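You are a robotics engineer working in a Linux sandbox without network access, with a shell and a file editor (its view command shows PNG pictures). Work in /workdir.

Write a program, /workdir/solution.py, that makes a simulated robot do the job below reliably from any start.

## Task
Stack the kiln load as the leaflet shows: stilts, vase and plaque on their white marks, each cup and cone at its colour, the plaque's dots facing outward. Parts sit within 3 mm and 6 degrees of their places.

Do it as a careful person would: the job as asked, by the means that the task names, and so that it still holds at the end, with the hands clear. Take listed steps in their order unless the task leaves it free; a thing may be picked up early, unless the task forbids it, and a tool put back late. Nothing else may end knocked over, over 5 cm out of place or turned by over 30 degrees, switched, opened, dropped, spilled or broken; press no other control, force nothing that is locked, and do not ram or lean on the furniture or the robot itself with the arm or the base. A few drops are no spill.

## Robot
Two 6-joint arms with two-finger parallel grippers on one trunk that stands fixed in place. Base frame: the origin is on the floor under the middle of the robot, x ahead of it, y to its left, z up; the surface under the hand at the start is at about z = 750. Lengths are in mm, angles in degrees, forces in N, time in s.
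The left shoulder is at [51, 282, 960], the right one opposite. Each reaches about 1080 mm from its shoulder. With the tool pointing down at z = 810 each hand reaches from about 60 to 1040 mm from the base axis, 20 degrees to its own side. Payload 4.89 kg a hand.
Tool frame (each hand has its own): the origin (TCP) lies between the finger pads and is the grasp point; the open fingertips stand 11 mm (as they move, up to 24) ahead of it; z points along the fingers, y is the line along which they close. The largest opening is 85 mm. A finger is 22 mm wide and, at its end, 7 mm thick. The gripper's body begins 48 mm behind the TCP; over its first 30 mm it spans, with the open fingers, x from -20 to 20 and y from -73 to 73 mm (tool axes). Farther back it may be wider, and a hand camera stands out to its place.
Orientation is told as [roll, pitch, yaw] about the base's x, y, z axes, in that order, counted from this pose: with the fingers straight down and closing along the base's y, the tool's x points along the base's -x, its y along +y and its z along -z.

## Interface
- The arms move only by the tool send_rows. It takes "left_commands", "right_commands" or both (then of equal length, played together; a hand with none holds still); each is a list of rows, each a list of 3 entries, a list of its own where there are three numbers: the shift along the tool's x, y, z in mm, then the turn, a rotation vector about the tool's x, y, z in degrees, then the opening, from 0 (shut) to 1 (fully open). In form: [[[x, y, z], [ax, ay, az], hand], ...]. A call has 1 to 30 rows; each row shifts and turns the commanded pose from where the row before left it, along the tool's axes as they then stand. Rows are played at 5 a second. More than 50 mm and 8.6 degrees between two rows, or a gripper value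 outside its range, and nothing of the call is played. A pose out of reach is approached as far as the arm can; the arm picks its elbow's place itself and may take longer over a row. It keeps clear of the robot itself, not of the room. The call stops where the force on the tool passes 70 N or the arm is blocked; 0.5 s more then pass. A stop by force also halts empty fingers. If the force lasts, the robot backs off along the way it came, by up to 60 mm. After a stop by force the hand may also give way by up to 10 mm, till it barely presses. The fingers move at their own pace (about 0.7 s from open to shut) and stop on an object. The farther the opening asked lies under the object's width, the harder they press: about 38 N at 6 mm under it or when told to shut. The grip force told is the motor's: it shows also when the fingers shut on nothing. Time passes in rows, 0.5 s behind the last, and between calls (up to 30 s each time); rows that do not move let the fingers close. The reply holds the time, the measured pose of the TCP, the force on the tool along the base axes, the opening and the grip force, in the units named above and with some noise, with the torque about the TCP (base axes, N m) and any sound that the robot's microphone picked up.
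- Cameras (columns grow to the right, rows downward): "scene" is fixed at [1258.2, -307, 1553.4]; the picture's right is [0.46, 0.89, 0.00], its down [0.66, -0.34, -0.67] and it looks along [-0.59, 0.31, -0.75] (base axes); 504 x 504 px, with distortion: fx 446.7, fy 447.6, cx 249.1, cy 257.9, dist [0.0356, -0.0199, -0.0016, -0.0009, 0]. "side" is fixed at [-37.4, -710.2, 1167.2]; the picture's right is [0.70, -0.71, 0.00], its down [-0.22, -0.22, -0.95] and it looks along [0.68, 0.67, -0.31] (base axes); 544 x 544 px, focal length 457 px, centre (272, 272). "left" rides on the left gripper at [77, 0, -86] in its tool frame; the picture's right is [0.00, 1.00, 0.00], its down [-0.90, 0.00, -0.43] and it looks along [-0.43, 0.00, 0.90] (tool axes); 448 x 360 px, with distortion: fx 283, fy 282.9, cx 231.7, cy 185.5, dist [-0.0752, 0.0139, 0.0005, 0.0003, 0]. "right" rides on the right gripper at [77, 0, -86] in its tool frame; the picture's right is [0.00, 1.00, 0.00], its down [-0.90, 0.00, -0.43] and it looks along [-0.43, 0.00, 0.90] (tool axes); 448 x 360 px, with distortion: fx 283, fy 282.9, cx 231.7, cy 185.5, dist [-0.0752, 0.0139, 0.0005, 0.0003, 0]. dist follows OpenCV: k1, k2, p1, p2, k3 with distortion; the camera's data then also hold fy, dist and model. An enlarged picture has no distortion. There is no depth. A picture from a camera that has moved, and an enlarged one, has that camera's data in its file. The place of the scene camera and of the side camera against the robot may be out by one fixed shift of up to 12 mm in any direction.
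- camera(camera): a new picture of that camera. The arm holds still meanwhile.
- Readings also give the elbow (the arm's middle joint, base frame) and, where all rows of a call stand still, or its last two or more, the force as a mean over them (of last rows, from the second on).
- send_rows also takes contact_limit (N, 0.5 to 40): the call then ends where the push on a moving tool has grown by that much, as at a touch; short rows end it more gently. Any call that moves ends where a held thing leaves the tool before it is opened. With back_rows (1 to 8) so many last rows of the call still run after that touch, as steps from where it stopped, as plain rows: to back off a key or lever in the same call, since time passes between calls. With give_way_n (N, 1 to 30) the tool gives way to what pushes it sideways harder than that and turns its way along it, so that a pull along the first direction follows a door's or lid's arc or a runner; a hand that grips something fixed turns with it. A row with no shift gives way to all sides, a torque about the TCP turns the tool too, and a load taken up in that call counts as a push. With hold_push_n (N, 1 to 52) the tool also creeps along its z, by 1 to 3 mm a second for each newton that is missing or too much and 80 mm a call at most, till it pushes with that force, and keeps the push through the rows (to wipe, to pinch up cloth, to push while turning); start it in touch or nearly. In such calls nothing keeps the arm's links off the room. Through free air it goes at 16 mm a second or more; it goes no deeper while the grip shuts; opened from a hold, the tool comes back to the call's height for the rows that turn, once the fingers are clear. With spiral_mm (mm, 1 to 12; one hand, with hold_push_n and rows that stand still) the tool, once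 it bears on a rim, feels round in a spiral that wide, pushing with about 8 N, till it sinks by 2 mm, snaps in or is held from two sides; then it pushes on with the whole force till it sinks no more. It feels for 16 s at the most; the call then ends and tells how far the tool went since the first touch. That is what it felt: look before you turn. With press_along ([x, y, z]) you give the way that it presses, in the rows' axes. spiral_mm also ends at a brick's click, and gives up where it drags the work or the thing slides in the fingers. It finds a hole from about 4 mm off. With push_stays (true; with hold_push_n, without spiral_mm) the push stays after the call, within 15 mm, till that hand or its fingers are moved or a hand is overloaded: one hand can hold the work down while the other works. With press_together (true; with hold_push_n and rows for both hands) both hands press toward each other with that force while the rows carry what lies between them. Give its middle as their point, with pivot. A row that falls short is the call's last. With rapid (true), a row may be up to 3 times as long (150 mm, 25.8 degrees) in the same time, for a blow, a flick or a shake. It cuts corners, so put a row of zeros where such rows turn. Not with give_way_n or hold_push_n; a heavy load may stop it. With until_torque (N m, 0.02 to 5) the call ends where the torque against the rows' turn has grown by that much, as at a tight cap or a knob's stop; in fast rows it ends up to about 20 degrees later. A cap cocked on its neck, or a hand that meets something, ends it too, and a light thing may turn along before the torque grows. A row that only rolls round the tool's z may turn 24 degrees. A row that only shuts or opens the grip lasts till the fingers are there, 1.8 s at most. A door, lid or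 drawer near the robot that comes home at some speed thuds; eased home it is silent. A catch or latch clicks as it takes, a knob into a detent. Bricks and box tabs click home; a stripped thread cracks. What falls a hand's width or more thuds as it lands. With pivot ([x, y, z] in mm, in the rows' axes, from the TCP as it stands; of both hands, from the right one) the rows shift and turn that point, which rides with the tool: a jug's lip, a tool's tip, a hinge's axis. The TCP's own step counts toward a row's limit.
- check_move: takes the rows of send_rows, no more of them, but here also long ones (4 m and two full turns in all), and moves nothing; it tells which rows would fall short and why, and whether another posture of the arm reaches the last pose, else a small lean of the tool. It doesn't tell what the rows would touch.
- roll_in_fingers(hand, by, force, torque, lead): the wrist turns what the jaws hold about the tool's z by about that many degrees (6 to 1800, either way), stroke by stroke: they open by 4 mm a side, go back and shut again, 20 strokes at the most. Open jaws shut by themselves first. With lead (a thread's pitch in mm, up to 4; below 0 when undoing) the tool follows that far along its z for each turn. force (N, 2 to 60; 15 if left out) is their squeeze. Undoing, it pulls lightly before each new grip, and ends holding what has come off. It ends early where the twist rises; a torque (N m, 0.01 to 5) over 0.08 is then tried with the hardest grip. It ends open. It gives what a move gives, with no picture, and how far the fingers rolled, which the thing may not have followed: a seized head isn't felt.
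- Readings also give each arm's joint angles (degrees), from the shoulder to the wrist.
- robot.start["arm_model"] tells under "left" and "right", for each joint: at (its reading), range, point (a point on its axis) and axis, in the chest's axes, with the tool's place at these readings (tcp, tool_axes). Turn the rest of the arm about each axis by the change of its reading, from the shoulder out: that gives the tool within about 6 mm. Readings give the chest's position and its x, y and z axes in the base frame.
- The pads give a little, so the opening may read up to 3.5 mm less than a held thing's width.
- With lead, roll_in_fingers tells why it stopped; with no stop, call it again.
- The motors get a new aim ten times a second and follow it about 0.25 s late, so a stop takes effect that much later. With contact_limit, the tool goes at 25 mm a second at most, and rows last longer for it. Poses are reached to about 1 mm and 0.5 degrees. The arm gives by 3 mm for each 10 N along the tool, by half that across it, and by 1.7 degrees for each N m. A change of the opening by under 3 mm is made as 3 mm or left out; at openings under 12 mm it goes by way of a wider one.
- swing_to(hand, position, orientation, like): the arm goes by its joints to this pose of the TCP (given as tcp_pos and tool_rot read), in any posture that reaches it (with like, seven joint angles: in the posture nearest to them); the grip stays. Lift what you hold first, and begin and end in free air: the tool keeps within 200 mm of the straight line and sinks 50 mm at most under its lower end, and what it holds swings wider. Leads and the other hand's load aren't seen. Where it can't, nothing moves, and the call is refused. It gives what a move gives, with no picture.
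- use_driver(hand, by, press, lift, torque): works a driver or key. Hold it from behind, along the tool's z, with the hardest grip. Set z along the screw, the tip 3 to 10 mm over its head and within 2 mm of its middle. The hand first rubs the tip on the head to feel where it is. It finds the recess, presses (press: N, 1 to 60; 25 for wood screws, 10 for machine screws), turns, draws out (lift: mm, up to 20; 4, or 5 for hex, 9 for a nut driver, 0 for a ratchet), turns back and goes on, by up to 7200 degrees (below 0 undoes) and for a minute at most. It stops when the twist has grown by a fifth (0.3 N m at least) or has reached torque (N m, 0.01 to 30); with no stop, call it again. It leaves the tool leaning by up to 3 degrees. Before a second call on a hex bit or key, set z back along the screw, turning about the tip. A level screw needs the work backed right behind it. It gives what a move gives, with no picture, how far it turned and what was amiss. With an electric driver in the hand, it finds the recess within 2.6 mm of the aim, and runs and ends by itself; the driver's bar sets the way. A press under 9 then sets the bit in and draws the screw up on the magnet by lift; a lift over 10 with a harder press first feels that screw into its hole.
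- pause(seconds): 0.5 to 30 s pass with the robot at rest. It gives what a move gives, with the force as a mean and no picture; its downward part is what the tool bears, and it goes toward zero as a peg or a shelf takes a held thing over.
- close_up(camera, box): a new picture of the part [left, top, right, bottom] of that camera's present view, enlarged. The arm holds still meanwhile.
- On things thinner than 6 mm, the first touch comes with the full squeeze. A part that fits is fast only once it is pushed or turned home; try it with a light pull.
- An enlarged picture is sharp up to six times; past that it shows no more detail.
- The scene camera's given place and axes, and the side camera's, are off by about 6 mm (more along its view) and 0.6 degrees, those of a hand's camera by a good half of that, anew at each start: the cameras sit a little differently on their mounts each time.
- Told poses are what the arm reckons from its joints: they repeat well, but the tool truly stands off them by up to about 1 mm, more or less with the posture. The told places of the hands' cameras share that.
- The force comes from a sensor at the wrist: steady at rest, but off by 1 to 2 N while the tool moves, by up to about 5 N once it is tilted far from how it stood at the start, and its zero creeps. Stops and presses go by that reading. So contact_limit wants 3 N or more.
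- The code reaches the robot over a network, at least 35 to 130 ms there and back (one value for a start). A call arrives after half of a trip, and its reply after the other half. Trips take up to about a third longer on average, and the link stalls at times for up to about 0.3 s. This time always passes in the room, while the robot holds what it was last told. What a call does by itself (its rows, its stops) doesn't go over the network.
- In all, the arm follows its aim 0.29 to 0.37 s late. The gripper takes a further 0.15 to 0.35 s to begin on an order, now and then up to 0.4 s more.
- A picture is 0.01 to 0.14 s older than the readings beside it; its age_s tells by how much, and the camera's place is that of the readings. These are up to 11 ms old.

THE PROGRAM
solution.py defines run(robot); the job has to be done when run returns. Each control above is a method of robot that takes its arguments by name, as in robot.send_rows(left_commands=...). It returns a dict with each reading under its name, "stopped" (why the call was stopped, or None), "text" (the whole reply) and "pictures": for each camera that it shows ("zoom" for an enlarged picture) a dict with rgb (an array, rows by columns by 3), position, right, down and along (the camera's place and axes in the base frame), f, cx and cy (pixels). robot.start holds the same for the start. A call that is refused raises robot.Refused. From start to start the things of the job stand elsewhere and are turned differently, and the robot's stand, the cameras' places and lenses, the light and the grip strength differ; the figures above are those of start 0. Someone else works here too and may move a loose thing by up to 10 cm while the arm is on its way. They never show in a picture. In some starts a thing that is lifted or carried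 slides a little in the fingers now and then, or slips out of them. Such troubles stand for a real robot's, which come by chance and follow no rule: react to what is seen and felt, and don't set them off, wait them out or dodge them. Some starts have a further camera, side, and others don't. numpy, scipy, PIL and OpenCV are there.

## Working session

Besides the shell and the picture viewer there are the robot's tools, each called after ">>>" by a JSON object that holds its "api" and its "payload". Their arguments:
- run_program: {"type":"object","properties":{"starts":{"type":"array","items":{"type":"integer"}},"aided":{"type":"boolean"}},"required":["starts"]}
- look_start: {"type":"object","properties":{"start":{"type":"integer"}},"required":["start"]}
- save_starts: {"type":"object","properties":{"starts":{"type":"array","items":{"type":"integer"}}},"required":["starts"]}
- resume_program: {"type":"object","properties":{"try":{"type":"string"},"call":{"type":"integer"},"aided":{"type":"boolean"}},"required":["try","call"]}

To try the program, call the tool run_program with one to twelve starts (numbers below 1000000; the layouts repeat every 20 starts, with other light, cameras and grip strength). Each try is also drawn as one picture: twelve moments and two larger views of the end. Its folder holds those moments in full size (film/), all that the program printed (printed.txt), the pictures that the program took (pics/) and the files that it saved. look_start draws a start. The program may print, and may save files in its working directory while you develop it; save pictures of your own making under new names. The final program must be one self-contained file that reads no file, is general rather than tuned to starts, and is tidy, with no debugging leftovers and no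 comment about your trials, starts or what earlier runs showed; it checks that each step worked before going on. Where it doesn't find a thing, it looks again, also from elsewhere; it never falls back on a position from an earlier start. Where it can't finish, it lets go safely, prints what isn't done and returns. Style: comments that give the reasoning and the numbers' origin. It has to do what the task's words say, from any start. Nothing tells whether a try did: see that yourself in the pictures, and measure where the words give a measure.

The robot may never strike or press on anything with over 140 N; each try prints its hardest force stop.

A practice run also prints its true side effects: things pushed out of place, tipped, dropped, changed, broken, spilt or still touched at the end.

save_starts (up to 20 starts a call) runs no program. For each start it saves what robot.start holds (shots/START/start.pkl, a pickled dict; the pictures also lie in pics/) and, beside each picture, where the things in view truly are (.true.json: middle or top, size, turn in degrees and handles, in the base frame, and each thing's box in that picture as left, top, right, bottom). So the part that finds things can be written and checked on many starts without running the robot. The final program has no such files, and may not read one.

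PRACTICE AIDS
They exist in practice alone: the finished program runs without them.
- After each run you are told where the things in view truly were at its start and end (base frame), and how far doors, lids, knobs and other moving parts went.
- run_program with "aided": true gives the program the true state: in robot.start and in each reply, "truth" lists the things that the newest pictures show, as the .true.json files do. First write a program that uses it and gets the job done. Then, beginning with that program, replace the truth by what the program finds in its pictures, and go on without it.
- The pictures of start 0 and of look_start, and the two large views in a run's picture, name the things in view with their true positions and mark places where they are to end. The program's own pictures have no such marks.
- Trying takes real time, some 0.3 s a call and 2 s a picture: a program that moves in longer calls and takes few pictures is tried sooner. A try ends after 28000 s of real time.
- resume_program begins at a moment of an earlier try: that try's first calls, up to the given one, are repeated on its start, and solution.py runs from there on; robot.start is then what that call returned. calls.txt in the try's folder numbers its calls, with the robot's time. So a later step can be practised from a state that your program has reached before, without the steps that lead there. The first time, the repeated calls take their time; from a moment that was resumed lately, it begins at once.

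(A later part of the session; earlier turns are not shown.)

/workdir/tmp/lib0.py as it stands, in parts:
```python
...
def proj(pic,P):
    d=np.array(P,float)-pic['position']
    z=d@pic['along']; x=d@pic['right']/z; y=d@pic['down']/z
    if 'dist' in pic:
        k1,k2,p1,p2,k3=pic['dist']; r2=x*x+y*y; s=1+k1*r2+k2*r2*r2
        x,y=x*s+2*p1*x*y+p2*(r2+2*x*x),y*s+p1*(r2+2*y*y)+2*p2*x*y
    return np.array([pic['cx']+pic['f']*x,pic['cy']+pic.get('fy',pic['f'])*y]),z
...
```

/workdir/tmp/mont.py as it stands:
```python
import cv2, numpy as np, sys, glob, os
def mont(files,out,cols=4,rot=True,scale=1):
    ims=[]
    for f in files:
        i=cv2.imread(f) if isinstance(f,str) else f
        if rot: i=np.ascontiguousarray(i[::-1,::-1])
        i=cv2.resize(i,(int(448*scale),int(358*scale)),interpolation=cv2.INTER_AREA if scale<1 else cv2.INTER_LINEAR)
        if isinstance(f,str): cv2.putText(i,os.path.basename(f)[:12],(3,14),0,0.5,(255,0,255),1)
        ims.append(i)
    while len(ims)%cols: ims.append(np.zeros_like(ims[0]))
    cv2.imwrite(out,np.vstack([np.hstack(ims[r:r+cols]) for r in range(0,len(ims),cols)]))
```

>>> {"api": "run_program", "payload": {"starts": [1,2,3,4,5,6,7,8,9,10,11,12]}}

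```text
start 1: the program ran to its end; ended at 9 s after 12 calls; force stops 0; side effects: none; picture: runs/006_start1/film.png
truly, at the start (base frame, mm): tall kiln prop middle [548.0, 297.0, 801.0], turned -35.0 degrees; tall kiln prop middle [524.0, 409.0, 801.0], turned -30.0 degrees; tall kiln prop middle [333.0, 435.0, 801.0], turned -167.0 degrees; short kiln prop middle [470.0, -332.0, 793.0], turned -2.0 degrees; short kiln prop middle [458.0, -97.0, 793.0], turned 42.0 degrees; short kiln prop middle [426.0, 63.0, 793.0], turned -54.0 degrees; kiln stilt middle [669.0, 258.0, 759.0], turned -140.0 degrees; unfired pink cup middle [437.0, 460.0, 773.0], turned 15.0 degrees; kiln stilt middle [491.0, 213.0, 759.0], turned 68.0 degrees; unfired blue cup middle [740.0, 540.0, 773.0], turned -11.0 degrees; kiln shelf middle [773.0, 329.0, 776.0], turned -88.0 degrees; kiln cover middle [740.0, -141.0, 776.0], turned -86.0 degrees; unfired green vase middle [650.0, -370.0, 776.0], turned 71.0 degrees; cone plaque middle [523.0, -73.0, 758.0], turned -71.0 degrees; yellow witness cone middle [726.0, -346.0, 777.0], turned 170.0 degrees; pink witness cone middle [600.0, -166.0, 781.0], turned -74.0 degrees
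truly, at the end (base frame, mm): tall kiln prop middle [548.0, 297.0, 801.0], turned -35.0 degrees; tall kiln prop middle [524.0, 409.0, 801.0], turned -30.0 degrees; tall kiln prop middle [333.0, 435.0, 801.0], turned -167.0 degrees; short kiln prop middle [470.0, -332.0, 793.0], turned -2.0 degrees; short kiln prop middle [458.0, -97.0, 793.0], turned 42.0 degrees; short kiln prop middle [426.0, 63.0, 793.0], turned -54.0 degrees; kiln stilt middle [669.0, 258.0, 759.0], turned -140.0 degrees; unfired pink cup middle [437.0, 460.0, 773.0], turned 15.0 degrees; kiln stilt middle [491.0, 213.0, 759.0], turned 68.0 degrees; unfired blue cup middle [740.0, 540.0, 773.0], turned -11.0 degrees; kiln shelf middle [773.0, 329.0, 776.0], turned -88.0 degrees; kiln cover middle [740.0, -141.0, 776.0], turned -86.0 degrees; unfired green vase middle [650.0, -370.0, 776.0], turned 71.0 degrees; cone plaque middle [523.0, -73.0, 758.0], turned -71.0 degrees; yellow witness cone middle [726.0, -346.0, 777.0], turned 170.0 degrees; pink witness cone middle [600.0, -166.0, 781.0], turned -74.0 degrees
[ 739.4 -380.7 1110.2] [ 739.6  130.  1109.9] None
[ 451.  -379.5 1109.4] [ 450.1  129.9 1109.4] None
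[ 449.6 -120.2 1110.4] [ 450.1  399.8 1110.5] None
[ 740.4 -120.2 1108.8] [ 740.5  399.9 1109.4] None

start 2: the program ran to its end; ended at 10 s after 12 calls; force stops 0; side effects: none; picture: runs/006_start2/film.png
truly, at the start (base frame, mm): tall kiln prop middle [569.0, 116.0, 801.0], turned 17.0 degrees; tall kiln prop middle [515.0, -98.0, 801.0], turned -136.0 degrees; tall kiln prop middle [569.0, 171.0, 801.0], turned -147.0 degrees; short kiln prop middle [593.0, -370.0, 793.0], turned 161.0 degrees; short kiln prop middle [536.0, -252.0, 793.0], turned 126.0 degrees; short kiln prop middle [863.0, -406.0, 793.0], turned 68.0 degrees; kiln stilt middle [661.0, 198.0, 759.0], turned -53.0 degrees; unfired pink cup middle [465.0, 290.0, 773.0], turned 157.0 degrees; kiln stilt middle [631.0, 327.0, 759.0], turned -76.0 degrees; unfired blue cup middle [639.0, 411.0, 773.0], turned -180.0 degrees; kiln shelf middle [829.0, 275.0, 776.0], turned -95.0 degrees; kiln cover middle [816.0, -236.0, 776.0], turned -89.0 degrees; unfired green vase middle [497.0, -334.0, 776.0], turned -64.0 degrees; cone plaque middle [650.0, -173.0, 758.0], turned -90.0 degrees; yellow witness cone middle [736.0, -413.0, 777.0], turned -133.0 degrees; pink witness cone middle [584.0, -315.0, 777.0], turned -118.0 degrees
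truly, at the end (base frame, mm): tall kiln prop middle [569.0, 116.0, 801.0], turned 17.0 degrees; tall kiln prop middle [515.0, -98.0, 801.0], turned -136.0 degrees; tall kiln prop middle [569.0, 171.0, 801.0], turned -147.0 degrees; short kiln prop middle [593.0, -370.0, 793.0], turned 161.0 degrees; short kiln prop middle [536.0, -252.0, 793.0], turned 126.0 degrees; short kiln prop middle [863.0, -406.0, 793.0], turned 68.0 degrees; kiln stilt middle [661.0, 198.0, 759.0], turned -53.0 degrees; unfired pink cup middle [465.0, 290.0, 773.0], turned 157.0 degrees; kiln stilt middle [631.0, 327.0, 759.0], turned -76.0 degrees; unfired blue cup middle [639.0, 411.0, 773.0], turned -180.0 degrees; kiln shelf middle [829.0, 275.0, 776.0], turned -95.0 degrees; kiln cover middle [816.0, -236.0, 776.0], turned -89.0 degrees; unfired green vase middle [497.0, -334.0, 776.0], turned -64.0 degrees; cone plaque middle [650.0, -173.0, 758.0], turned -90.0 degrees; yellow witness cone middle [736.0, -413.0, 777.0], turned -133.0 degrees; pink witness cone middle [584.0, -315.0, 777.0], turned -118.0 degrees
[ 739.5 -380.6 1109.6] [ 740.3  130.  1109.6] None
[ 450.4 -380.2 1110.7] [ 449.3  129.6 1110.2] None
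[ 450.7 -119.7 1110.6] [ 449.8  400.6 1110.2] None
[ 739.6 -120.4 1108.6] [ 740.3  399.5 1109.3] None

start 3: the program ran to its end; ended at 9 s after 12 calls; force stops 0; side effects: none; picture: runs/006_start3/film.png
truly, at the start (base frame, mm): tall kiln prop middle [594.0, -125.0, 801.0], turned -42.0 degrees; tall kiln prop middle [907.0, 90.0, 801.0], turned 47.0 degrees; tall kiln prop middle [674.0, 160.0, 801.0], turned -119.0 degrees; short kiln prop middle [653.0, -2.0, 793.0], turned -146.0 degrees; short kiln prop middle [972.0, -409.0, 793.0], turned -64.0 degrees; short kiln prop middle [792.0, -449.0, 793.0], turned 134.0 degrees; kiln stilt middle [754.0, 163.0, 759.0], turned 92.0 degrees; unfired pink cup middle [536.0, 262.0, 773.0], turned -18.0 degrees; kiln stilt middle [772.0, 236.0, 759.0], turned 10.0 degrees; unfired blue cup middle [704.0, 310.0, 773.0], turned -168.0 degrees; kiln shelf middle [914.0, 255.0, 776.0], turned -76.0 degrees; kiln cover middle [918.0, -235.0, 776.0], turned -86.0 degrees; unfired green vase middle [527.0, -274.0, 776.0], turned 9.0 degrees; cone plaque middle [765.0, -190.0, 758.0], turned 75.0 degrees; yellow witness cone middle [656.0, -413.0, 777.0], turned -130.0 degrees; pink witness cone middle [694.0, -139.0, 777.0], turned -9.0 degrees
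truly, at the end (base frame, mm): tall kiln prop middle [594.0, -125.0, 801.0], turned -42.0 degrees; tall kiln prop middle [907.0, 90.0, 801.0], turned 47.0 degrees; tall kiln prop middle [674.0, 160.0, 801.0], turned -119.0 degrees; short kiln prop middle [653.0, -2.0, 793.0], turned -146.0 degrees; short kiln prop middle [972.0, -409.0, 793.0], turned -64.0 degrees; short kiln prop middle [792.0, -449.0, 793.0], turned 134.0 degrees; kiln stilt middle [754.0, 163.0, 759.0], turned 92.0 degrees; unfired pink cup middle [536.0, 262.0, 773.0], turned -18.0 degrees; kiln stilt middle [772.0, 236.0, 759.0], turned 10.0 degrees; unfired blue cup middle [704.0, 310.0, 773.0], turned -168.0 degrees; kiln shelf middle [914.0, 255.0, 776.0], turned -76.0 degrees; kiln cover middle [918.0, -235.0, 776.0], turned -86.0 degrees; unfired green vase middle [527.0, -274.0, 776.0], turned 9.0 degrees; cone plaque middle [765.0, -190.0, 758.0], turned 75.0 degrees; yellow witness cone middle [656.0, -413.0, 777.0], turned -130.0 degrees; pink witness cone middle [694.0, -139.0, 777.0], turned -9.0 degrees
[ 739.5 -380.5 1110.1] [ 739.9  130.3 1109.9] None
[ 450.7 -378.6 1110.3] [ 449.6  130.  1109.5] None
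[ 449.4 -119.7 1108.9] [ 450.5  400.  1110.7] None
[ 740.6 -121.2 1109.7] [ 740.4  399.5 1110.3] None

start 4: the program ran to its end; ended at 10 s after 12 calls; force stops 0; side effects: none; picture: runs/006_start4/film.png
truly, at the start (base frame, mm): tall kiln prop middle [756.0, -78.0, 801.0], turned 163.0 degrees; tall kiln prop middle [404.0, 146.0, 801.0], turned 180.0 degrees; tall kiln prop middle [455.0, 108.0, 801.0], turned 119.0 degrees; short kiln prop middle [557.0, -162.0, 793.0], turned 56.0 degrees; short kiln prop middle [534.0, 0.0, 793.0], turned 82.0 degrees; short kiln prop middle [402.0, 15.0, 793.0], turned 33.0 degrees; kiln stilt middle [620.0, 176.0, 759.0], turned 141.0 degrees; unfired pink cup middle [462.0, 336.0, 773.0], turned -52.0 degrees; kiln stilt middle [547.0, 217.0, 759.0], turned -179.0 degrees; unfired blue cup middle [640.0, 404.0, 773.0], turned 107.0 degrees; kiln shelf middle [780.0, 261.0, 776.0], turned -91.0 degrees; kiln cover middle [759.0, -277.0, 776.0], turned -93.0 degrees; unfired green vase middle [466.0, -396.0, 776.0], turned -138.0 degrees; cone plaque middle [640.0, -205.0, 758.0], turned -105.0 degrees; yellow witness cone middle [531.0, -450.0, 777.0], turned 69.0 degrees; pink witness cone middle [567.0, -312.0, 781.0], turned -89.0 degrees
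truly, at the end (base frame, mm): tall kiln prop middle [756.0, -78.0, 801.0], turned 163.0 degrees; tall kiln prop middle [404.0, 146.0, 801.0], turned 180.0 degrees; tall kiln prop middle [455.0, 108.0, 801.0], turned 119.0 degrees; short kiln prop middle [557.0, -162.0, 793.0], turned 56.0 degrees; short kiln prop middle [534.0, 0.0, 793.0], turned 82.0 degrees; short kiln prop middle [402.0, 15.0, 793.0], turned 33.0 degrees; kiln stilt middle [620.0, 176.0, 759.0], turned 141.0 degrees; unfired pink cup middle [462.0, 336.0, 773.0], turned -52.0 degrees; kiln stilt middle [547.0, 217.0, 759.0], turned -179.0 degrees; unfired blue cup middle [640.0, 404.0, 773.0], turned 107.0 degrees; kiln shelf middle [780.0, 261.0, 776.0], turned -91.0 degrees; kiln cover middle [759.0, -277.0, 776.0], turned -93.0 degrees; unfired green vase middle [466.0, -396.0, 776.0], turned -138.0 degrees; cone plaque middle [640.0, -205.0, 758.0], turned -105.0 degrees; yellow witness cone middle [531.0, -450.0, 777.0], turned 69.0 degrees; pink witness cone middle [567.0, -312.0, 781.0], turned -89.0 degrees
[ 739.4 -380.1 1110. ] [ 740.3  130.3 1110.3] None
[ 449.9 -380.3 1109.3] [ 449.4  129.6 1110.6] None
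[ 449.9 -120.  1110.6] [ 450.1  400.1 1111.1] None
[ 740.6 -120.  1109.4] [ 739.7  400.7 1110.1] None

start 5: the program ran to its end; ended at 12 s after 12 calls; force stops 0; side effects: none; picture: runs/006_start5/film.png
truly, at the start (base frame, mm): tall kiln prop middle [538.0, -83.0, 801.0], turned -144.0 degrees; tall kiln prop middle [739.0, 485.0, 801.0], turned 7.0 degrees; tall kiln prop middle [542.0, 99.0, 801.0], turned -4.0 degrees; short kiln prop middle [474.0, 123.0, 793.0], turned -95.0 degrees; short kiln prop middle [715.0, -299.0, 793.0], turned -2.0 degrees; short kiln prop middle [345.0, -7.0, 793.0], turned -2.0 degrees; kiln stilt middle [455.0, 201.0, 759.0], turned -156.0 degrees; unfired pink cup middle [492.0, 342.0, 773.0], turned 152.0 degrees; kiln stilt middle [610.0, 408.0, 759.0], turned 58.0 degrees; unfired blue cup middle [508.0, 502.0, 773.0], turned 42.0 degrees; kiln shelf middle [765.0, 329.0, 776.0], turned -89.0 degrees; kiln cover middle [770.0, -141.0, 776.0], turned -95.0 degrees; unfired green vase middle [539.0, -252.0, 776.0], turned -90.0 degrees; cone plaque middle [632.0, -107.0, 758.0], turned -107.0 degrees; yellow witness cone middle [586.0, -341.0, 777.0], turned -129.0 degrees; pink witness cone middle [465.0, -56.0, 777.0], turned -146.0 degrees
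truly, at the end (base frame, mm): tall kiln prop middle [538.0, -83.0, 801.0], turned -144.0 degrees; tall kiln prop middle [739.0, 485.0, 801.0], turned 7.0 degrees; tall kiln prop middle [542.0, 99.0, 801.0], turned -4.0 degrees; short kiln prop middle [474.0, 123.0, 793.0], turned -95.0 degrees; short kiln prop middle [715.0, -299.0, 793.0], turned -2.0 degrees; short kiln prop middle [345.0, -7.0, 793.0], turned -2.0 degrees; kiln stilt middle [455.0, 201.0, 759.0], turned -156.0 degrees; unfired pink cup middle [492.0, 342.0, 773.0], turned 152.0 degrees; kiln stilt middle [610.0, 408.0, 759.0], turned 58.0 degrees; unfired blue cup middle [508.0, 502.0, 773.0], turned 42.0 degrees; kiln shelf middle [765.0, 329.0, 776.0], turned -89.0 degrees; kiln cover middle [770.0, -141.0, 776.0], turned -95.0 degrees; unfired green vase middle [539.0, -252.0, 776.0], turned -90.0 degrees; cone plaque middle [632.0, -107.0, 758.0], turned -107.0 degrees; yellow witness cone middle [586.0, -341.0, 777.0], turned -129.0 degrees; pink witness cone middle [465.0, -56.0, 777.0], turned -146.0 degrees
[ 740.1 -380.  1109.5] [ 740.   129.3 1110.1] None
[ 449.3 -379.3 1111.3] [ 449.5  130.4 1109.8] None
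[ 451.8 -121.1 1110.8] [ 449.9  400.3 1109.9] None
[ 739.8 -118.7 1108.8] [ 740.4  400.5 1109.4] None

start 6: the program ran to its end; ended at 9 s after 12 calls; force stops 0; side effects: none; picture: runs/006_start6/film.png
truly, at the start (base frame, mm): tall kiln prop middle [844.0, -33.0, 801.0], turned -55.0 degrees; tall kiln prop middle [439.0, 155.0, 801.0], turned -119.0 degrees; tall kiln prop middle [574.0, -163.0, 801.0], turned -103.0 degrees; short kiln prop middle [499.0, -17.0, 793.0], turned 120.0 degrees; short kiln prop middle [487.0, -322.0, 793.0], turned 175.0 degrees; short kiln prop middle [497.0, -127.0, 793.0], turned 12.0 degrees; kiln stilt middle [662.0, 154.0, 759.0], turned 106.0 degrees; unfired pink cup middle [493.0, 413.0, 773.0], turned -6.0 degrees; kiln stilt middle [548.0, 112.0, 759.0], turned 61.0 degrees; unfired blue cup middle [715.0, 416.0, 773.0], turned -3.0 degrees; kiln shelf middle [836.0, 261.0, 776.0], turned -92.0 degrees; kiln cover middle [806.0, -218.0, 776.0], turned -90.0 degrees; unfired green vase middle [746.0, -442.0, 776.0], turned -66.0 degrees; cone plaque middle [668.0, -163.0, 758.0], turned -84.0 degrees; yellow witness cone middle [739.0, -377.0, 777.0], turned -6.0 degrees; pink witness cone middle [623.0, -271.0, 777.0], turned -84.0 degrees
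truly, at the end (base frame, mm): tall kiln prop middle [844.0, -33.0, 801.0], turned -55.0 degrees; tall kiln prop middle [439.0, 155.0, 801.0], turned -119.0 degrees; tall kiln prop middle [574.0, -163.0, 801.0], turned -103.0 degrees; short kiln prop middle [499.0, -17.0, 793.0], turned 120.0 degrees; short kiln prop middle [487.0, -322.0, 793.0], turned 175.0 degrees; short kiln prop middle [497.0, -127.0, 793.0], turned 12.0 degrees; kiln stilt middle [662.0, 154.0, 759.0], turned 106.0 degrees; unfired pink cup middle [493.0, 413.0, 773.0], turned -6.0 degrees; kiln stilt middle [548.0, 112.0, 759.0], turned 61.0 degrees; unfired blue cup middle [715.0, 416.0, 773.0], turned -3.0 degrees; kiln shelf middle [836.0, 261.0, 776.0], turned -92.0 degrees; kiln cover middle [806.0, -218.0, 776.0], turned -90.0 degrees; unfired green vase middle [746.0, -442.0, 776.0], turned -66.0 degrees; cone plaque middle [668.0, -163.0, 758.0], turned -84.0 degrees; yellow witness cone middle [739.0, -377.0, 777.0], turned -6.0 degrees; pink witness cone middle [623.0, -271.0, 777.0], turned -84.0 degrees
[ 740.  -380.6 1109.5] [ 740.   129.7 1109.4] None
[ 449.6 -379.6 1109.5] [ 449.4  130.  1109.3] None
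[ 450.4 -119.5 1110. ] [ 450.3  399.9 1110.2] None
[ 740.  -121.3 1109. ] [ 740.8  399.6 1109.7] None

start 7: the program ran to its end; ended at 10 s after 12 calls; force stops 0; side effects: none; picture: runs/006_start7/film.png
truly, at the start (base frame, mm): tall kiln prop middle [855.0, 33.0, 801.0], turned -148.0 degrees; tall kiln prop middle [515.0, 91.0, 801.0], turned 53.0 degrees; tall kiln prop middle [513.0, 183.0, 801.0], turned -166.0 degrees; short kiln prop middle [530.0, -183.0, 793.0], turned -148.0 degrees; short kiln prop middle [569.0, 27.0, 793.0], turned 45.0 degrees; short kiln prop middle [503.0, -116.0, 793.0], turned 53.0 degrees; kiln stilt middle [686.0, 174.0, 759.0], turned 54.0 degrees; unfired pink cup middle [446.0, 419.0, 773.0], turned -34.0 degrees; kiln stilt middle [680.0, 256.0, 759.0], turned 157.0 degrees; unfired blue cup middle [601.0, 270.0, 773.0], turned 10.0 degrees; kiln shelf middle [805.0, 232.0, 776.0], turned -90.0 degrees; kiln cover middle [824.0, -234.0, 776.0], turned -90.0 degrees; unfired green vase middle [591.0, -289.0, 776.0], turned -154.0 degrees; cone plaque middle [688.0, -176.0, 758.0], turned -91.0 degrees; yellow witness cone middle [660.0, -447.0, 777.0], turned -8.0 degrees; pink witness cone middle [640.0, -208.0, 777.0], turned 32.0 degrees
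truly, at the end (base frame, mm): tall kiln prop middle [855.0, 33.0, 801.0], turned -148.0 degrees; tall kiln prop middle [515.0, 91.0, 801.0], turned 53.0 degrees; tall kiln prop middle [513.0, 183.0, 801.0], turned -166.0 degrees; short kiln prop middle [530.0, -183.0, 793.0], turned -148.0 degrees; short kiln prop middle [569.0, 27.0, 793.0], turned 45.0 degrees; short kiln prop middle [503.0, -116.0, 793.0], turned 53.0 degrees; kiln stilt middle [686.0, 174.0, 759.0], turned 54.0 degrees; unfired pink cup middle [446.0, 419.0, 773.0], turned -34.0 degrees; kiln stilt middle [680.0, 256.0, 759.0], turned 157.0 degrees; unfired blue cup middle [601.0, 270.0, 773.0], turned 10.0 degrees; kiln shelf middle [805.0, 232.0, 776.0], turned -90.0 degrees; kiln cover middle [824.0, -234.0, 776.0], turned -90.0 degrees; unfired green vase middle [591.0, -289.0, 776.0], turned -154.0 degrees; cone plaque middle [688.0, -176.0, 758.0], turned -91.0 degrees; yellow witness cone middle [660.0, -447.0, 777.0], turned -8.0 degrees; pink witness cone middle [640.0, -208.0, 777.0], turned 32.0 degrees
[ 739.2 -380.5 1110.1] [ 739.7  129.1 1110.3] None
[ 450.2 -379.8 1110. ] [ 450.   131.2 1109.7] None
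[ 450.4 -119.5 1110.9] [ 450.4  400.1 1111.5] None
[ 740.5 -121.3 1111. ] [ 740.5  399.4 1108.6] None

start 8: the program ran to its end; ended at 10 s after 12 calls; force stops 0; side effects: none; picture: runs/006_start8/film.png
truly, at the start (base frame, mm): tall kiln prop middle [551.0, 257.0, 801.0], turned 143.0 degrees; tall kiln prop middle [475.0, -58.0, 801.0], turned -68.0 degrees; tall kiln prop middle [871.0, 55.0, 801.0], turned 29.0 degrees; short kiln prop middle [878.0, -74.0, 793.0], turned 102.0 degrees; short kiln prop middle [582.0, -193.0, 793.0], turned -10.0 degrees; short kiln prop middle [549.0, -330.0, 793.0], turned -39.0 degrees; kiln stilt middle [646.0, 149.0, 759.0], turned 80.0 degrees; unfired pink cup middle [504.0, 359.0, 773.0], turned -176.0 degrees; kiln stilt middle [702.0, 271.0, 759.0], turned 109.0 degrees; unfired blue cup middle [767.0, 400.0, 773.0], turned 105.0 degrees; kiln shelf middle [826.0, 223.0, 776.0], turned -95.0 degrees; kiln cover middle [823.0, -238.0, 776.0], turned -87.0 degrees; unfired green vase middle [722.0, -423.0, 776.0], turned 22.0 degrees; cone plaque middle [703.0, -204.0, 758.0], turned -92.0 degrees; yellow witness cone middle [719.0, -322.0, 777.0], turned 135.0 degrees; pink witness cone middle [657.0, -165.0, 777.0], turned -11.0 degrees
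truly, at the end (base frame, mm): tall kiln prop middle [551.0, 257.0, 801.0], turned 143.0 degrees; tall kiln prop middle [475.0, -58.0, 801.0], turned -68.0 degrees; tall kiln prop middle [871.0, 55.0, 801.0], turned 29.0 degrees; short kiln prop middle [878.0, -74.0, 793.0], turned 102.0 degrees; short kiln prop middle [582.0, -193.0, 793.0], turned -10.0 degrees; short kiln prop middle [549.0, -330.0, 793.0], turned -39.0 degrees; kiln stilt middle [646.0, 149.0, 759.0], turned 80.0 degrees; unfired pink cup middle [504.0, 359.0, 773.0], turned -176.0 degrees; kiln stilt middle [702.0, 271.0, 759.0], turned 109.0 degrees; unfired blue cup middle [767.0, 400.0, 773.0], turned 105.0 degrees; kiln shelf middle [826.0, 223.0, 776.0], turned -95.0 degrees; kiln cover middle [823.0, -238.0, 776.0], turned -87.0 degrees; unfired green vase middle [722.0, -423.0, 776.0], turned 22.0 degrees; cone plaque middle [703.0, -204.0, 758.0], turned -92.0 degrees; yellow witness cone middle [719.0, -322.0, 777.0], turned 135.0 degrees; pink witness cone middle [657.0, -165.0, 777.0], turned -11.0 degrees
[ 740.4 -380.2 1109.7] [ 739.9  130.2 1109.4] None
[ 449.3 -378.8 1110.7] [ 450.1  131.  1111.1] None
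[ 449.1 -119.9 1108.8] [ 451.   399.4 1109.6] None
[ 740.5 -120.2 1112.3] [ 739.1  400.7 1110.4] None

start 9: the program ran to its end; ended at 10 s after 12 calls; force stops 0; side effects: none; picture: runs/006_start9/film.png
truly, at the start (base frame, mm): tall kiln prop middle [757.0, 407.0, 801.0], turned -107.0 degrees; tall kiln prop middle [893.0, 29.0, 801.0], turned 22.0 degrees; tall kiln prop middle [524.0, 304.0, 801.0], turned -143.0 degrees; short kiln prop middle [780.0, -444.0, 793.0], turned 103.0 degrees; short kiln prop middle [559.0, -193.0, 793.0], turned -41.0 degrees; short kiln prop middle [615.0, -14.0, 793.0], turned 66.0 degrees; kiln stilt middle [738.0, 153.0, 759.0], turned -25.0 degrees; unfired pink cup middle [660.0, 212.0, 773.0], turned -177.0 degrees; kiln stilt middle [748.0, 246.0, 759.0], turned -101.0 degrees; unfired blue cup middle [741.0, 336.0, 773.0], turned 59.0 degrees; kiln shelf middle [874.0, 271.0, 776.0], turned -85.0 degrees; kiln cover middle [866.0, -231.0, 776.0], turned -94.0 degrees; unfired green vase middle [620.0, -407.0, 776.0], turned -166.0 degrees; cone plaque middle [642.0, -178.0, 758.0], turned 157.0 degrees; yellow witness cone middle [869.0, -401.0, 777.0], turned 151.0 degrees; pink witness cone middle [660.0, -277.0, 777.0], turned -3.0 degrees
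truly, at the end (base frame, mm): tall kiln prop middle [757.0, 407.0, 801.0], turned -107.0 degrees; tall kiln prop middle [893.0, 29.0, 801.0], turned 22.0 degrees; tall kiln prop middle [524.0, 304.0, 801.0], turned -143.0 degrees; short kiln prop middle [780.0, -444.0, 793.0], turned 103.0 degrees; short kiln prop middle [559.0, -193.0, 793.0], turned -41.0 degrees; short kiln prop middle [615.0, -14.0, 793.0], turned 66.0 degrees; kiln stilt middle [738.0, 153.0, 759.0], turned -25.0 degrees; unfired pink cup middle [660.0, 212.0, 773.0], turned -177.0 degrees; kiln stilt middle [748.0, 246.0, 759.0], turned -101.0 degrees; unfired blue cup middle [741.0, 336.0, 773.0], turned 59.0 degrees; kiln shelf middle [874.0, 271.0, 776.0], turned -85.0 degrees; kiln cover middle [866.0, -231.0, 776.0], turned -94.0 degrees; unfired green vase middle [620.0, -407.0, 776.0], turned -166.0 degrees; cone plaque middle [642.0, -178.0, 758.0], turned 157.0 degrees; yellow witness cone middle [869.0, -401.0, 777.0], turned 151.0 degrees; pink witness cone middle [660.0, -277.0, 777.0], turned -3.0 degrees
[ 739.5 -380.3 1109.6] [ 740.1  129.6 1110.3] None
[ 449.7 -379.7 1111.1] [ 450.   130.5 1109.5] None
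[ 451.  -119.5 1111.2] [ 449.8  399.8 1110.8] None
[ 741.  -121.  1109.1] [ 740.1  399.4 1109.1] None

start 10: the program ran to its end; ended at 10 s after 12 calls; force stops 0; side effects: none; picture: runs/006_start10/film.png
truly, at the start (base frame, mm): tall kiln prop middle [552.0, 203.0, 801.0], turned -147.0 degrees; tall kiln prop middle [805.0, 152.0, 801.0], turned 129.0 degrees; tall kiln prop middle [640.0, 452.0, 801.0], turned 57.0 degrees; short kiln prop middle [555.0, -318.0, 793.0], turned 5.0 degrees; short kiln prop middle [477.0, 11.0, 793.0], turned -84.0 degrees; short kiln prop middle [498.0, -157.0, 793.0], turned 144.0 degrees; kiln stilt middle [669.0, 274.0, 759.0], turned 87.0 degrees; unfired pink cup middle [409.0, 388.0, 773.0], turned -22.0 degrees; kiln stilt middle [577.0, 354.0, 759.0], turned 98.0 degrees; unfired blue cup middle [760.0, 557.0, 773.0], turned 80.0 degrees; kiln shelf middle [832.0, 324.0, 776.0], turned -86.0 degrees; kiln cover middle [805.0, -135.0, 776.0], turned -90.0 degrees; unfired green vase middle [559.0, -227.0, 776.0], turned -63.0 degrees; cone plaque middle [557.0, 32.0, 758.0], turned 2.0 degrees; yellow witness cone middle [611.0, -298.0, 777.0], turned -166.0 degrees; pink witness cone middle [713.0, -170.0, 754.0], turned -141.0 degrees
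truly, at the end (base frame, mm): tall kiln prop middle [552.0, 203.0, 801.0], turned -147.0 degrees; tall kiln prop middle [805.0, 152.0, 801.0], turned 129.0 degrees; tall kiln prop middle [640.0, 452.0, 801.0], turned 57.0 degrees; short kiln prop middle [555.0, -318.0, 793.0], turned 5.0 degrees; short kiln prop middle [477.0, 11.0, 793.0], turned -84.0 degrees; short kiln prop middle [498.0, -157.0, 793.0], turned 144.0 degrees; kiln stilt middle [669.0, 274.0, 759.0], turned 87.0 degrees; unfired pink cup middle [409.0, 388.0, 773.0], turned -22.0 degrees; kiln stilt middle [577.0, 354.0, 759.0], turned 98.0 degrees; unfired blue cup middle [760.0, 557.0, 773.0], turned 80.0 degrees; kiln shelf middle [832.0, 324.0, 776.0], turned -86.0 degrees; kiln cover middle [805.0, -135.0, 776.0], turned -90.0 degrees; unfired green vase middle [559.0, -227.0, 776.0], turned -63.0 degrees; cone plaque middle [557.0, 32.0, 758.0], turned 2.0 degrees; yellow witness cone middle [611.0, -298.0, 777.0], turned -166.0 degrees; pink witness cone middle [713.0, -170.0, 754.0], turned -141.0 degrees
[ 739.8 -381.  1110.1] [ 740.3  130.2 1109.7] None
[ 449.8 -378.9 1110.3] [ 449.   130.2 1110.8] None
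[ 451.3 -120.2 1110.4] [ 450.6  400.3 1110.5] None
[ 740.2 -119.3 1110.5] [ 740.6  400.5 1109.7] None

start 11: the program ran to its end; ended at 9 s after 12 calls; force stops 0; side effects: none; picture: runs/006_start11/film.png
truly, at the start (base frame, mm): tall kiln prop middle [633.0, 36.0, 801.0], turned 103.0 degrees; tall kiln prop middle [529.0, 72.0, 801.0], turned 124.0 degrees; tall kiln prop middle [892.0, 17.0, 801.0], turned -22.0 degrees; short kiln prop middle [589.0, 107.0, 793.0], turned 36.0 degrees; short kiln prop middle [573.0, -62.0, 793.0], turned -58.0 degrees; short kiln prop middle [653.0, -375.0, 793.0], turned 80.0 degrees; kiln stilt middle [754.0, 169.0, 759.0], turned 84.0 degrees; unfired pink cup middle [567.0, 365.0, 773.0], turned -108.0 degrees; kiln stilt middle [663.0, 221.0, 759.0], turned 117.0 degrees; unfired blue cup middle [763.0, 329.0, 773.0], turned 25.0 degrees; kiln shelf middle [883.0, 219.0, 776.0], turned -90.0 degrees; kiln cover middle [860.0, -263.0, 776.0], turned -103.0 degrees; unfired green vase middle [570.0, -277.0, 776.0], turned 161.0 degrees; cone plaque middle [596.0, -144.0, 758.0], turned -61.0 degrees; yellow witness cone middle [846.0, -434.0, 777.0], turned 22.0 degrees; pink witness cone middle [692.0, -195.0, 777.0], turned 82.0 degrees
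truly, at the end (base frame, mm): tall kiln prop middle [633.0, 36.0, 801.0], turned 103.0 degrees; tall kiln prop middle [529.0, 72.0, 801.0], turned 124.0 degrees; tall kiln prop middle [892.0, 17.0, 801.0], turned -22.0 degrees; short kiln prop middle [589.0, 107.0, 793.0], turned 36.0 degrees; short kiln prop middle [573.0, -62.0, 793.0], turned -58.0 degrees; short kiln prop middle [653.0, -375.0, 793.0], turned 80.0 degrees; kiln stilt middle [754.0, 169.0, 759.0], turned 84.0 degrees; unfired pink cup middle [567.0, 365.0, 773.0], turned -108.0 degrees; kiln stilt middle [663.0, 221.0, 759.0], turned 117.0 degrees; unfired blue cup middle [763.0, 329.0, 773.0], turned 25.0 degrees; kiln shelf middle [883.0, 219.0, 776.0], turned -90.0 degrees; kiln cover middle [860.0, -263.0, 776.0], turned -103.0 degrees; unfired green vase middle [570.0, -277.0, 776.0], turned 161.0 degrees; cone plaque middle [596.0, -144.0, 758.0], turned -61.0 degrees; yellow witness cone middle [846.0, -434.0, 777.0], turned 22.0 degrees; pink witness cone middle [692.0, -195.0, 777.0], turned 82.0 degrees
[ 739.9 -380.4 1109.9] [ 740.   129.  1109.5] None
[ 450.  -379.5 1110.4] [ 449.8  130.5 1108.6] None
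[ 450.1 -120.  1110.6] [ 450.7  399.8 1110.4] None
[ 740.6 -121.9 1109.7] [ 740.5  398.3 1109.7] None

start 12: the program ran to its end; ended at 9 s after 12 calls; force stops 0; side effects: none; picture: runs/006_start12/film.png
truly, at the start (base frame, mm): tall kiln prop middle [855.0, 368.0, 801.0], turned -174.0 degrees; tall kiln prop middle [573.0, -61.0, 801.0], turned 114.0 degrees; tall kiln prop middle [580.0, 67.0, 801.0], turned -26.0 degrees; short kiln prop middle [823.0, 1.0, 793.0], turned 80.0 degrees; short kiln prop middle [780.0, -472.0, 793.0], turned 99.0 degrees; short kiln prop middle [627.0, -167.0, 793.0], turned 118.0 degrees; kiln stilt middle [649.0, 178.0, 759.0], turned -9.0 degrees; unfired pink cup middle [422.0, 264.0, 773.0], turned 43.0 degrees; kiln stilt middle [573.0, 155.0, 759.0], turned -173.0 degrees; unfired blue cup middle [534.0, 320.0, 773.0], turned 111.0 degrees; kiln shelf middle [829.0, 227.0, 776.0], turned -96.0 degrees; kiln cover middle [830.0, -219.0, 776.0], turned -87.0 degrees; unfired green vase middle [607.0, -394.0, 776.0], turned -81.0 degrees; cone plaque middle [704.0, -177.0, 758.0], turned -66.0 degrees; yellow witness cone middle [730.0, -392.0, 777.0], turned -1.0 degrees; pink witness cone middle [733.0, -271.0, 754.0], turned -87.0 degrees
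truly, at the end (base frame, mm): tall kiln prop middle [855.0, 368.0, 801.0], turned -174.0 degrees; tall kiln prop middle [573.0, -61.0, 801.0], turned 114.0 degrees; tall kiln prop middle [580.0, 67.0, 801.0], turned -26.0 degrees; short kiln prop middle [823.0, 1.0, 793.0], turned 80.0 degrees; short kiln prop middle [780.0, -472.0, 793.0], turned 99.0 degrees; short kiln prop middle [627.0, -167.0, 793.0], turned 118.0 degrees; kiln stilt middle [649.0, 178.0, 759.0], turned -9.0 degrees; unfired pink cup middle [422.0, 264.0, 773.0], turned 43.0 degrees; kiln stilt middle [573.0, 155.0, 759.0], turned -173.0 degrees; unfired blue cup middle [534.0, 320.0, 773.0], turned 111.0 degrees; kiln shelf middle [829.0, 227.0, 776.0], turned -96.0 degrees; kiln cover middle [830.0, -219.0, 776.0], turned -87.0 degrees; unfired green vase middle [607.0, -394.0, 776.0], turned -81.0 degrees; cone plaque middle [704.0, -177.0, 758.0], turned -66.0 degrees; yellow witness cone middle [730.0, -392.0, 777.0], turned -1.0 degrees; pink witness cone middle [733.0, -271.0, 754.0], turned -87.0 degrees
[ 739.4 -380.7 1110.2] [ 739.9  130.2 1110.7] None
[ 450.4 -378.7 1110. ] [ 449.8  129.8 1109.5] None
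[ 449.5 -119.9 1111. ] [ 450.8  399.7 1110.5] None
[ 740.  -120.7 1110.2] [ 740.  400. 1110.] None
```

```bash
cd /workdir; ls runs; cat runs/*start10/printed.txt; python3 -c "
import sys; sys.path.insert(0,'tmp')
from mont import *
g=[]
for s in (10,9):
    f=sorted(glob.glob(f'runs/*_start{s}/pics/*t.png')); f=[x for x in f if '000_' not in x]
    print(f)
    g+=[f[i] for i in (7,1,6,0,5,3,4,2)]
mont(g,'tmp/a.png')
"
```

```text
002_start1
003_start0
004_start0
005_start0
006_start1
006_start10
006_start11
006_start12
006_start2
006_start3
006_start4
006_start5
006_start6
006_start7
006_start8
006_start9
[ 739.8 -381.  1110.1] [ 740.3  130.2 1109.7] None
[ 449.8 -378.9 1110.3] [ 449.   130.2 1110.8] None
[ 451.3 -120.2 1110.4] [ 450.6  400.3 1110.5] None
[ 740.2 -119.3 1110.5] [ 740.6  400.5 1109.7] None
['runs/006_start10/pics/002_right.png', 'runs/006_start10/pics/003_left.png', 'runs/006_start10/pics/005_right.png', 'runs/006_start10/pics/006_left.png', 'runs/006_start10/pics/009_right.png', 'runs/006_start10/pics/010_left.png', 'runs/006_start10/pics/012_right.png', 'runs/006_start10/pics/014_left.png']
['runs/006_start9/pics/002_right.png', 'runs/006_start9/pics/003_left.png', 'runs/006_start9/pics/005_right.png', 'runs/006_start9/pics/006_left.png', 'runs/006_start9/pics/009_right.png', 'runs/006_start9/pics/010_left.png', 'runs/006_start9/pics/012_right.png', 'runs/006_start9/pics/013_left.png']
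```

View /workdir/tmp/a.png

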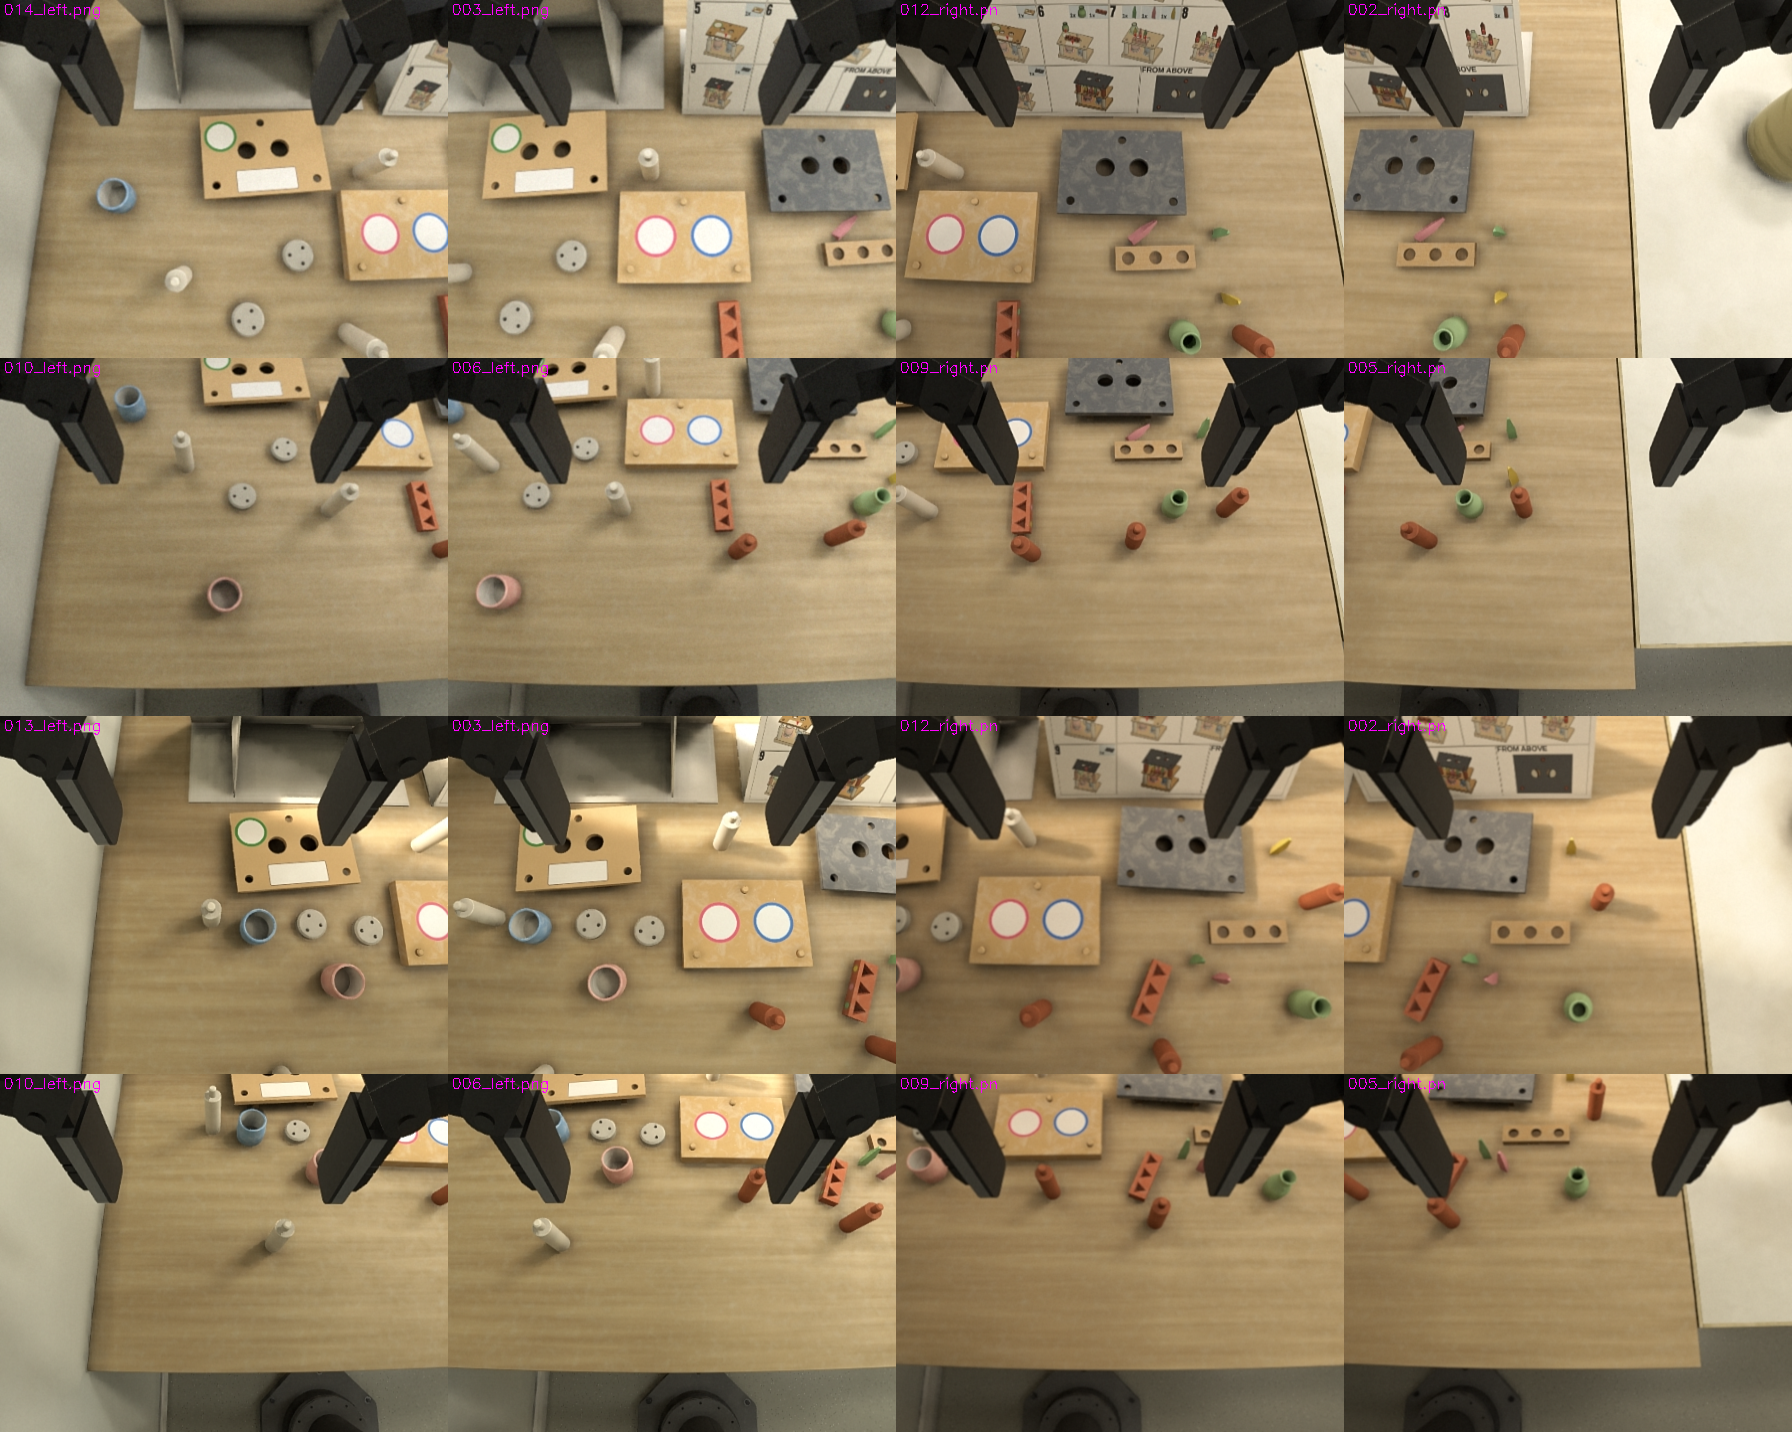

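```bash
cd /workdir; cat > tmp/io0.py <<'EOF'
import json, cv2, numpy as np, glob
def load(f):
    d=json.load(open(f[:-4]+'.json'))
    for k in ('position','right','down','along','dist'):
        if k in d: d[k]=np.array(d[k],float)
    d['rgb']=cv2.imread(f)[:,:,::-1].copy()
    return d
def proj(pic,P):
    d=np.array(P,float)-pic['position']
    z=d@pic['along']; x=d@pic['right']/z; y=d@pic['down']/z
    if 'dist' in pic:
        k1,k2,p1,p2,k3=pic['dist']; r2=x*x+y*y; s=1+k1*r2+k2*r2*r2
        x,y=x*s+2*p1*x*y+p2*(r2+2*x*x),y*s+p1*(r2+2*y*y)+2*p2*x*y
    return np.stack([pic['cx']+pic['f']*x,pic['cy']+pic.get('fy',pic['f'])*y],-1)
def plane(pic,o,u,v,hu,hv,s,grid=10):
    a=np.arange(-hu*s,hu*s+1)/s; b=np.arange(-hv*s,hv*s+1)/s
    A,B=np.meshgrid(a,b)
    P=np.array(o,float)+A[...,None]*np.array(u,float)+B[...,None]*np.array(v,float)
    q=proj(pic,P).astype(np.float32)
    im=cv2.remap(pic['rgb'][:,:,::-1].copy(),q[...,0],q[...,1],cv2.INTER_CUBIC)
    if grid:
        ov=im.copy()
        for g in range(-200,201,grid):
            if abs(g)<=hu: cv2.line(ov,(int((g+hu)*s),0),(int((g+hu)*s),9999),(255,0,0) if g else (0,0,255),1); cv2.putText(im,str(g),(int((g+hu)*s)+1,10),0,0.35,(0,0,0),1)
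            if abs(g)<=hv: cv2.line(ov,(0,int((g+hv)*s)),(9999,int((g+hv)*s)),(255,0,0) if g else (0,0,255),1); cv2.putText(im,str(g),(1,int((g+hv)*s)-1),0,0.35,(0,0,0),1)
        im=cv2.addWeighted(im,0.75,ov,0.25,0)
    return im
def pack(ims,out,W=1800):
    rows=[];cur=[];w=0
    for i in ims:
        if w+i.shape[1]>W and cur: rows.append(cur);cur=[];w=0
        cur.append(i);w+=i.shape[1]
    rows.append(cur)
    W=max(sum(i.shape[1] for i in r) for r in rows)
    M=np.zeros((sum(max(i.shape[0] for i in r) for r in rows),W,3),np.uint8);y=0
    for r in rows:
        x=0
        for i in r: M[y:y+i.shape[0],x:x+i.shape[1]]=i;x+=i.shape[1]
        y+=max(i.shape[0] for i in r)
    cv2.imwrite(out,M)
EOF
python3 -c "
import sys; sys.path.insert(0,'tmp')
from io0 import *
L=lambda n: load(f'runs/004_start0/pics/{n:03d}_zoom.png')
def uv(y): 
    y=np.radians(y); return [np.cos(y),np.sin(y),0],[np.sin(y),-np.cos(y),0]
ims=[]
ims.append(plane(L(82),[690,2,768],*uv(-90),110,80,4))
ims.append(plane(L(91),[810,231,781],*uv(-96),110,80,4))
ims.append(plane(L(9),[652,-164,766],*uv(-121),50,22,9,5))
def side(n,c,h,s,hu=30):
    p=L(n); r=p['right']; ims.append(plane(p,[c[0],c[1],750+h/2],-r,[0,0,-1],hu,h//2+12,s,5))
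side(40,[542,-332],54,8,15); side(31,[542,-332],54,8,15)
side(58,[486,-255],52,6,26)
pack(ims,'tmp/a.png')
"
```

```text
(no output)
```

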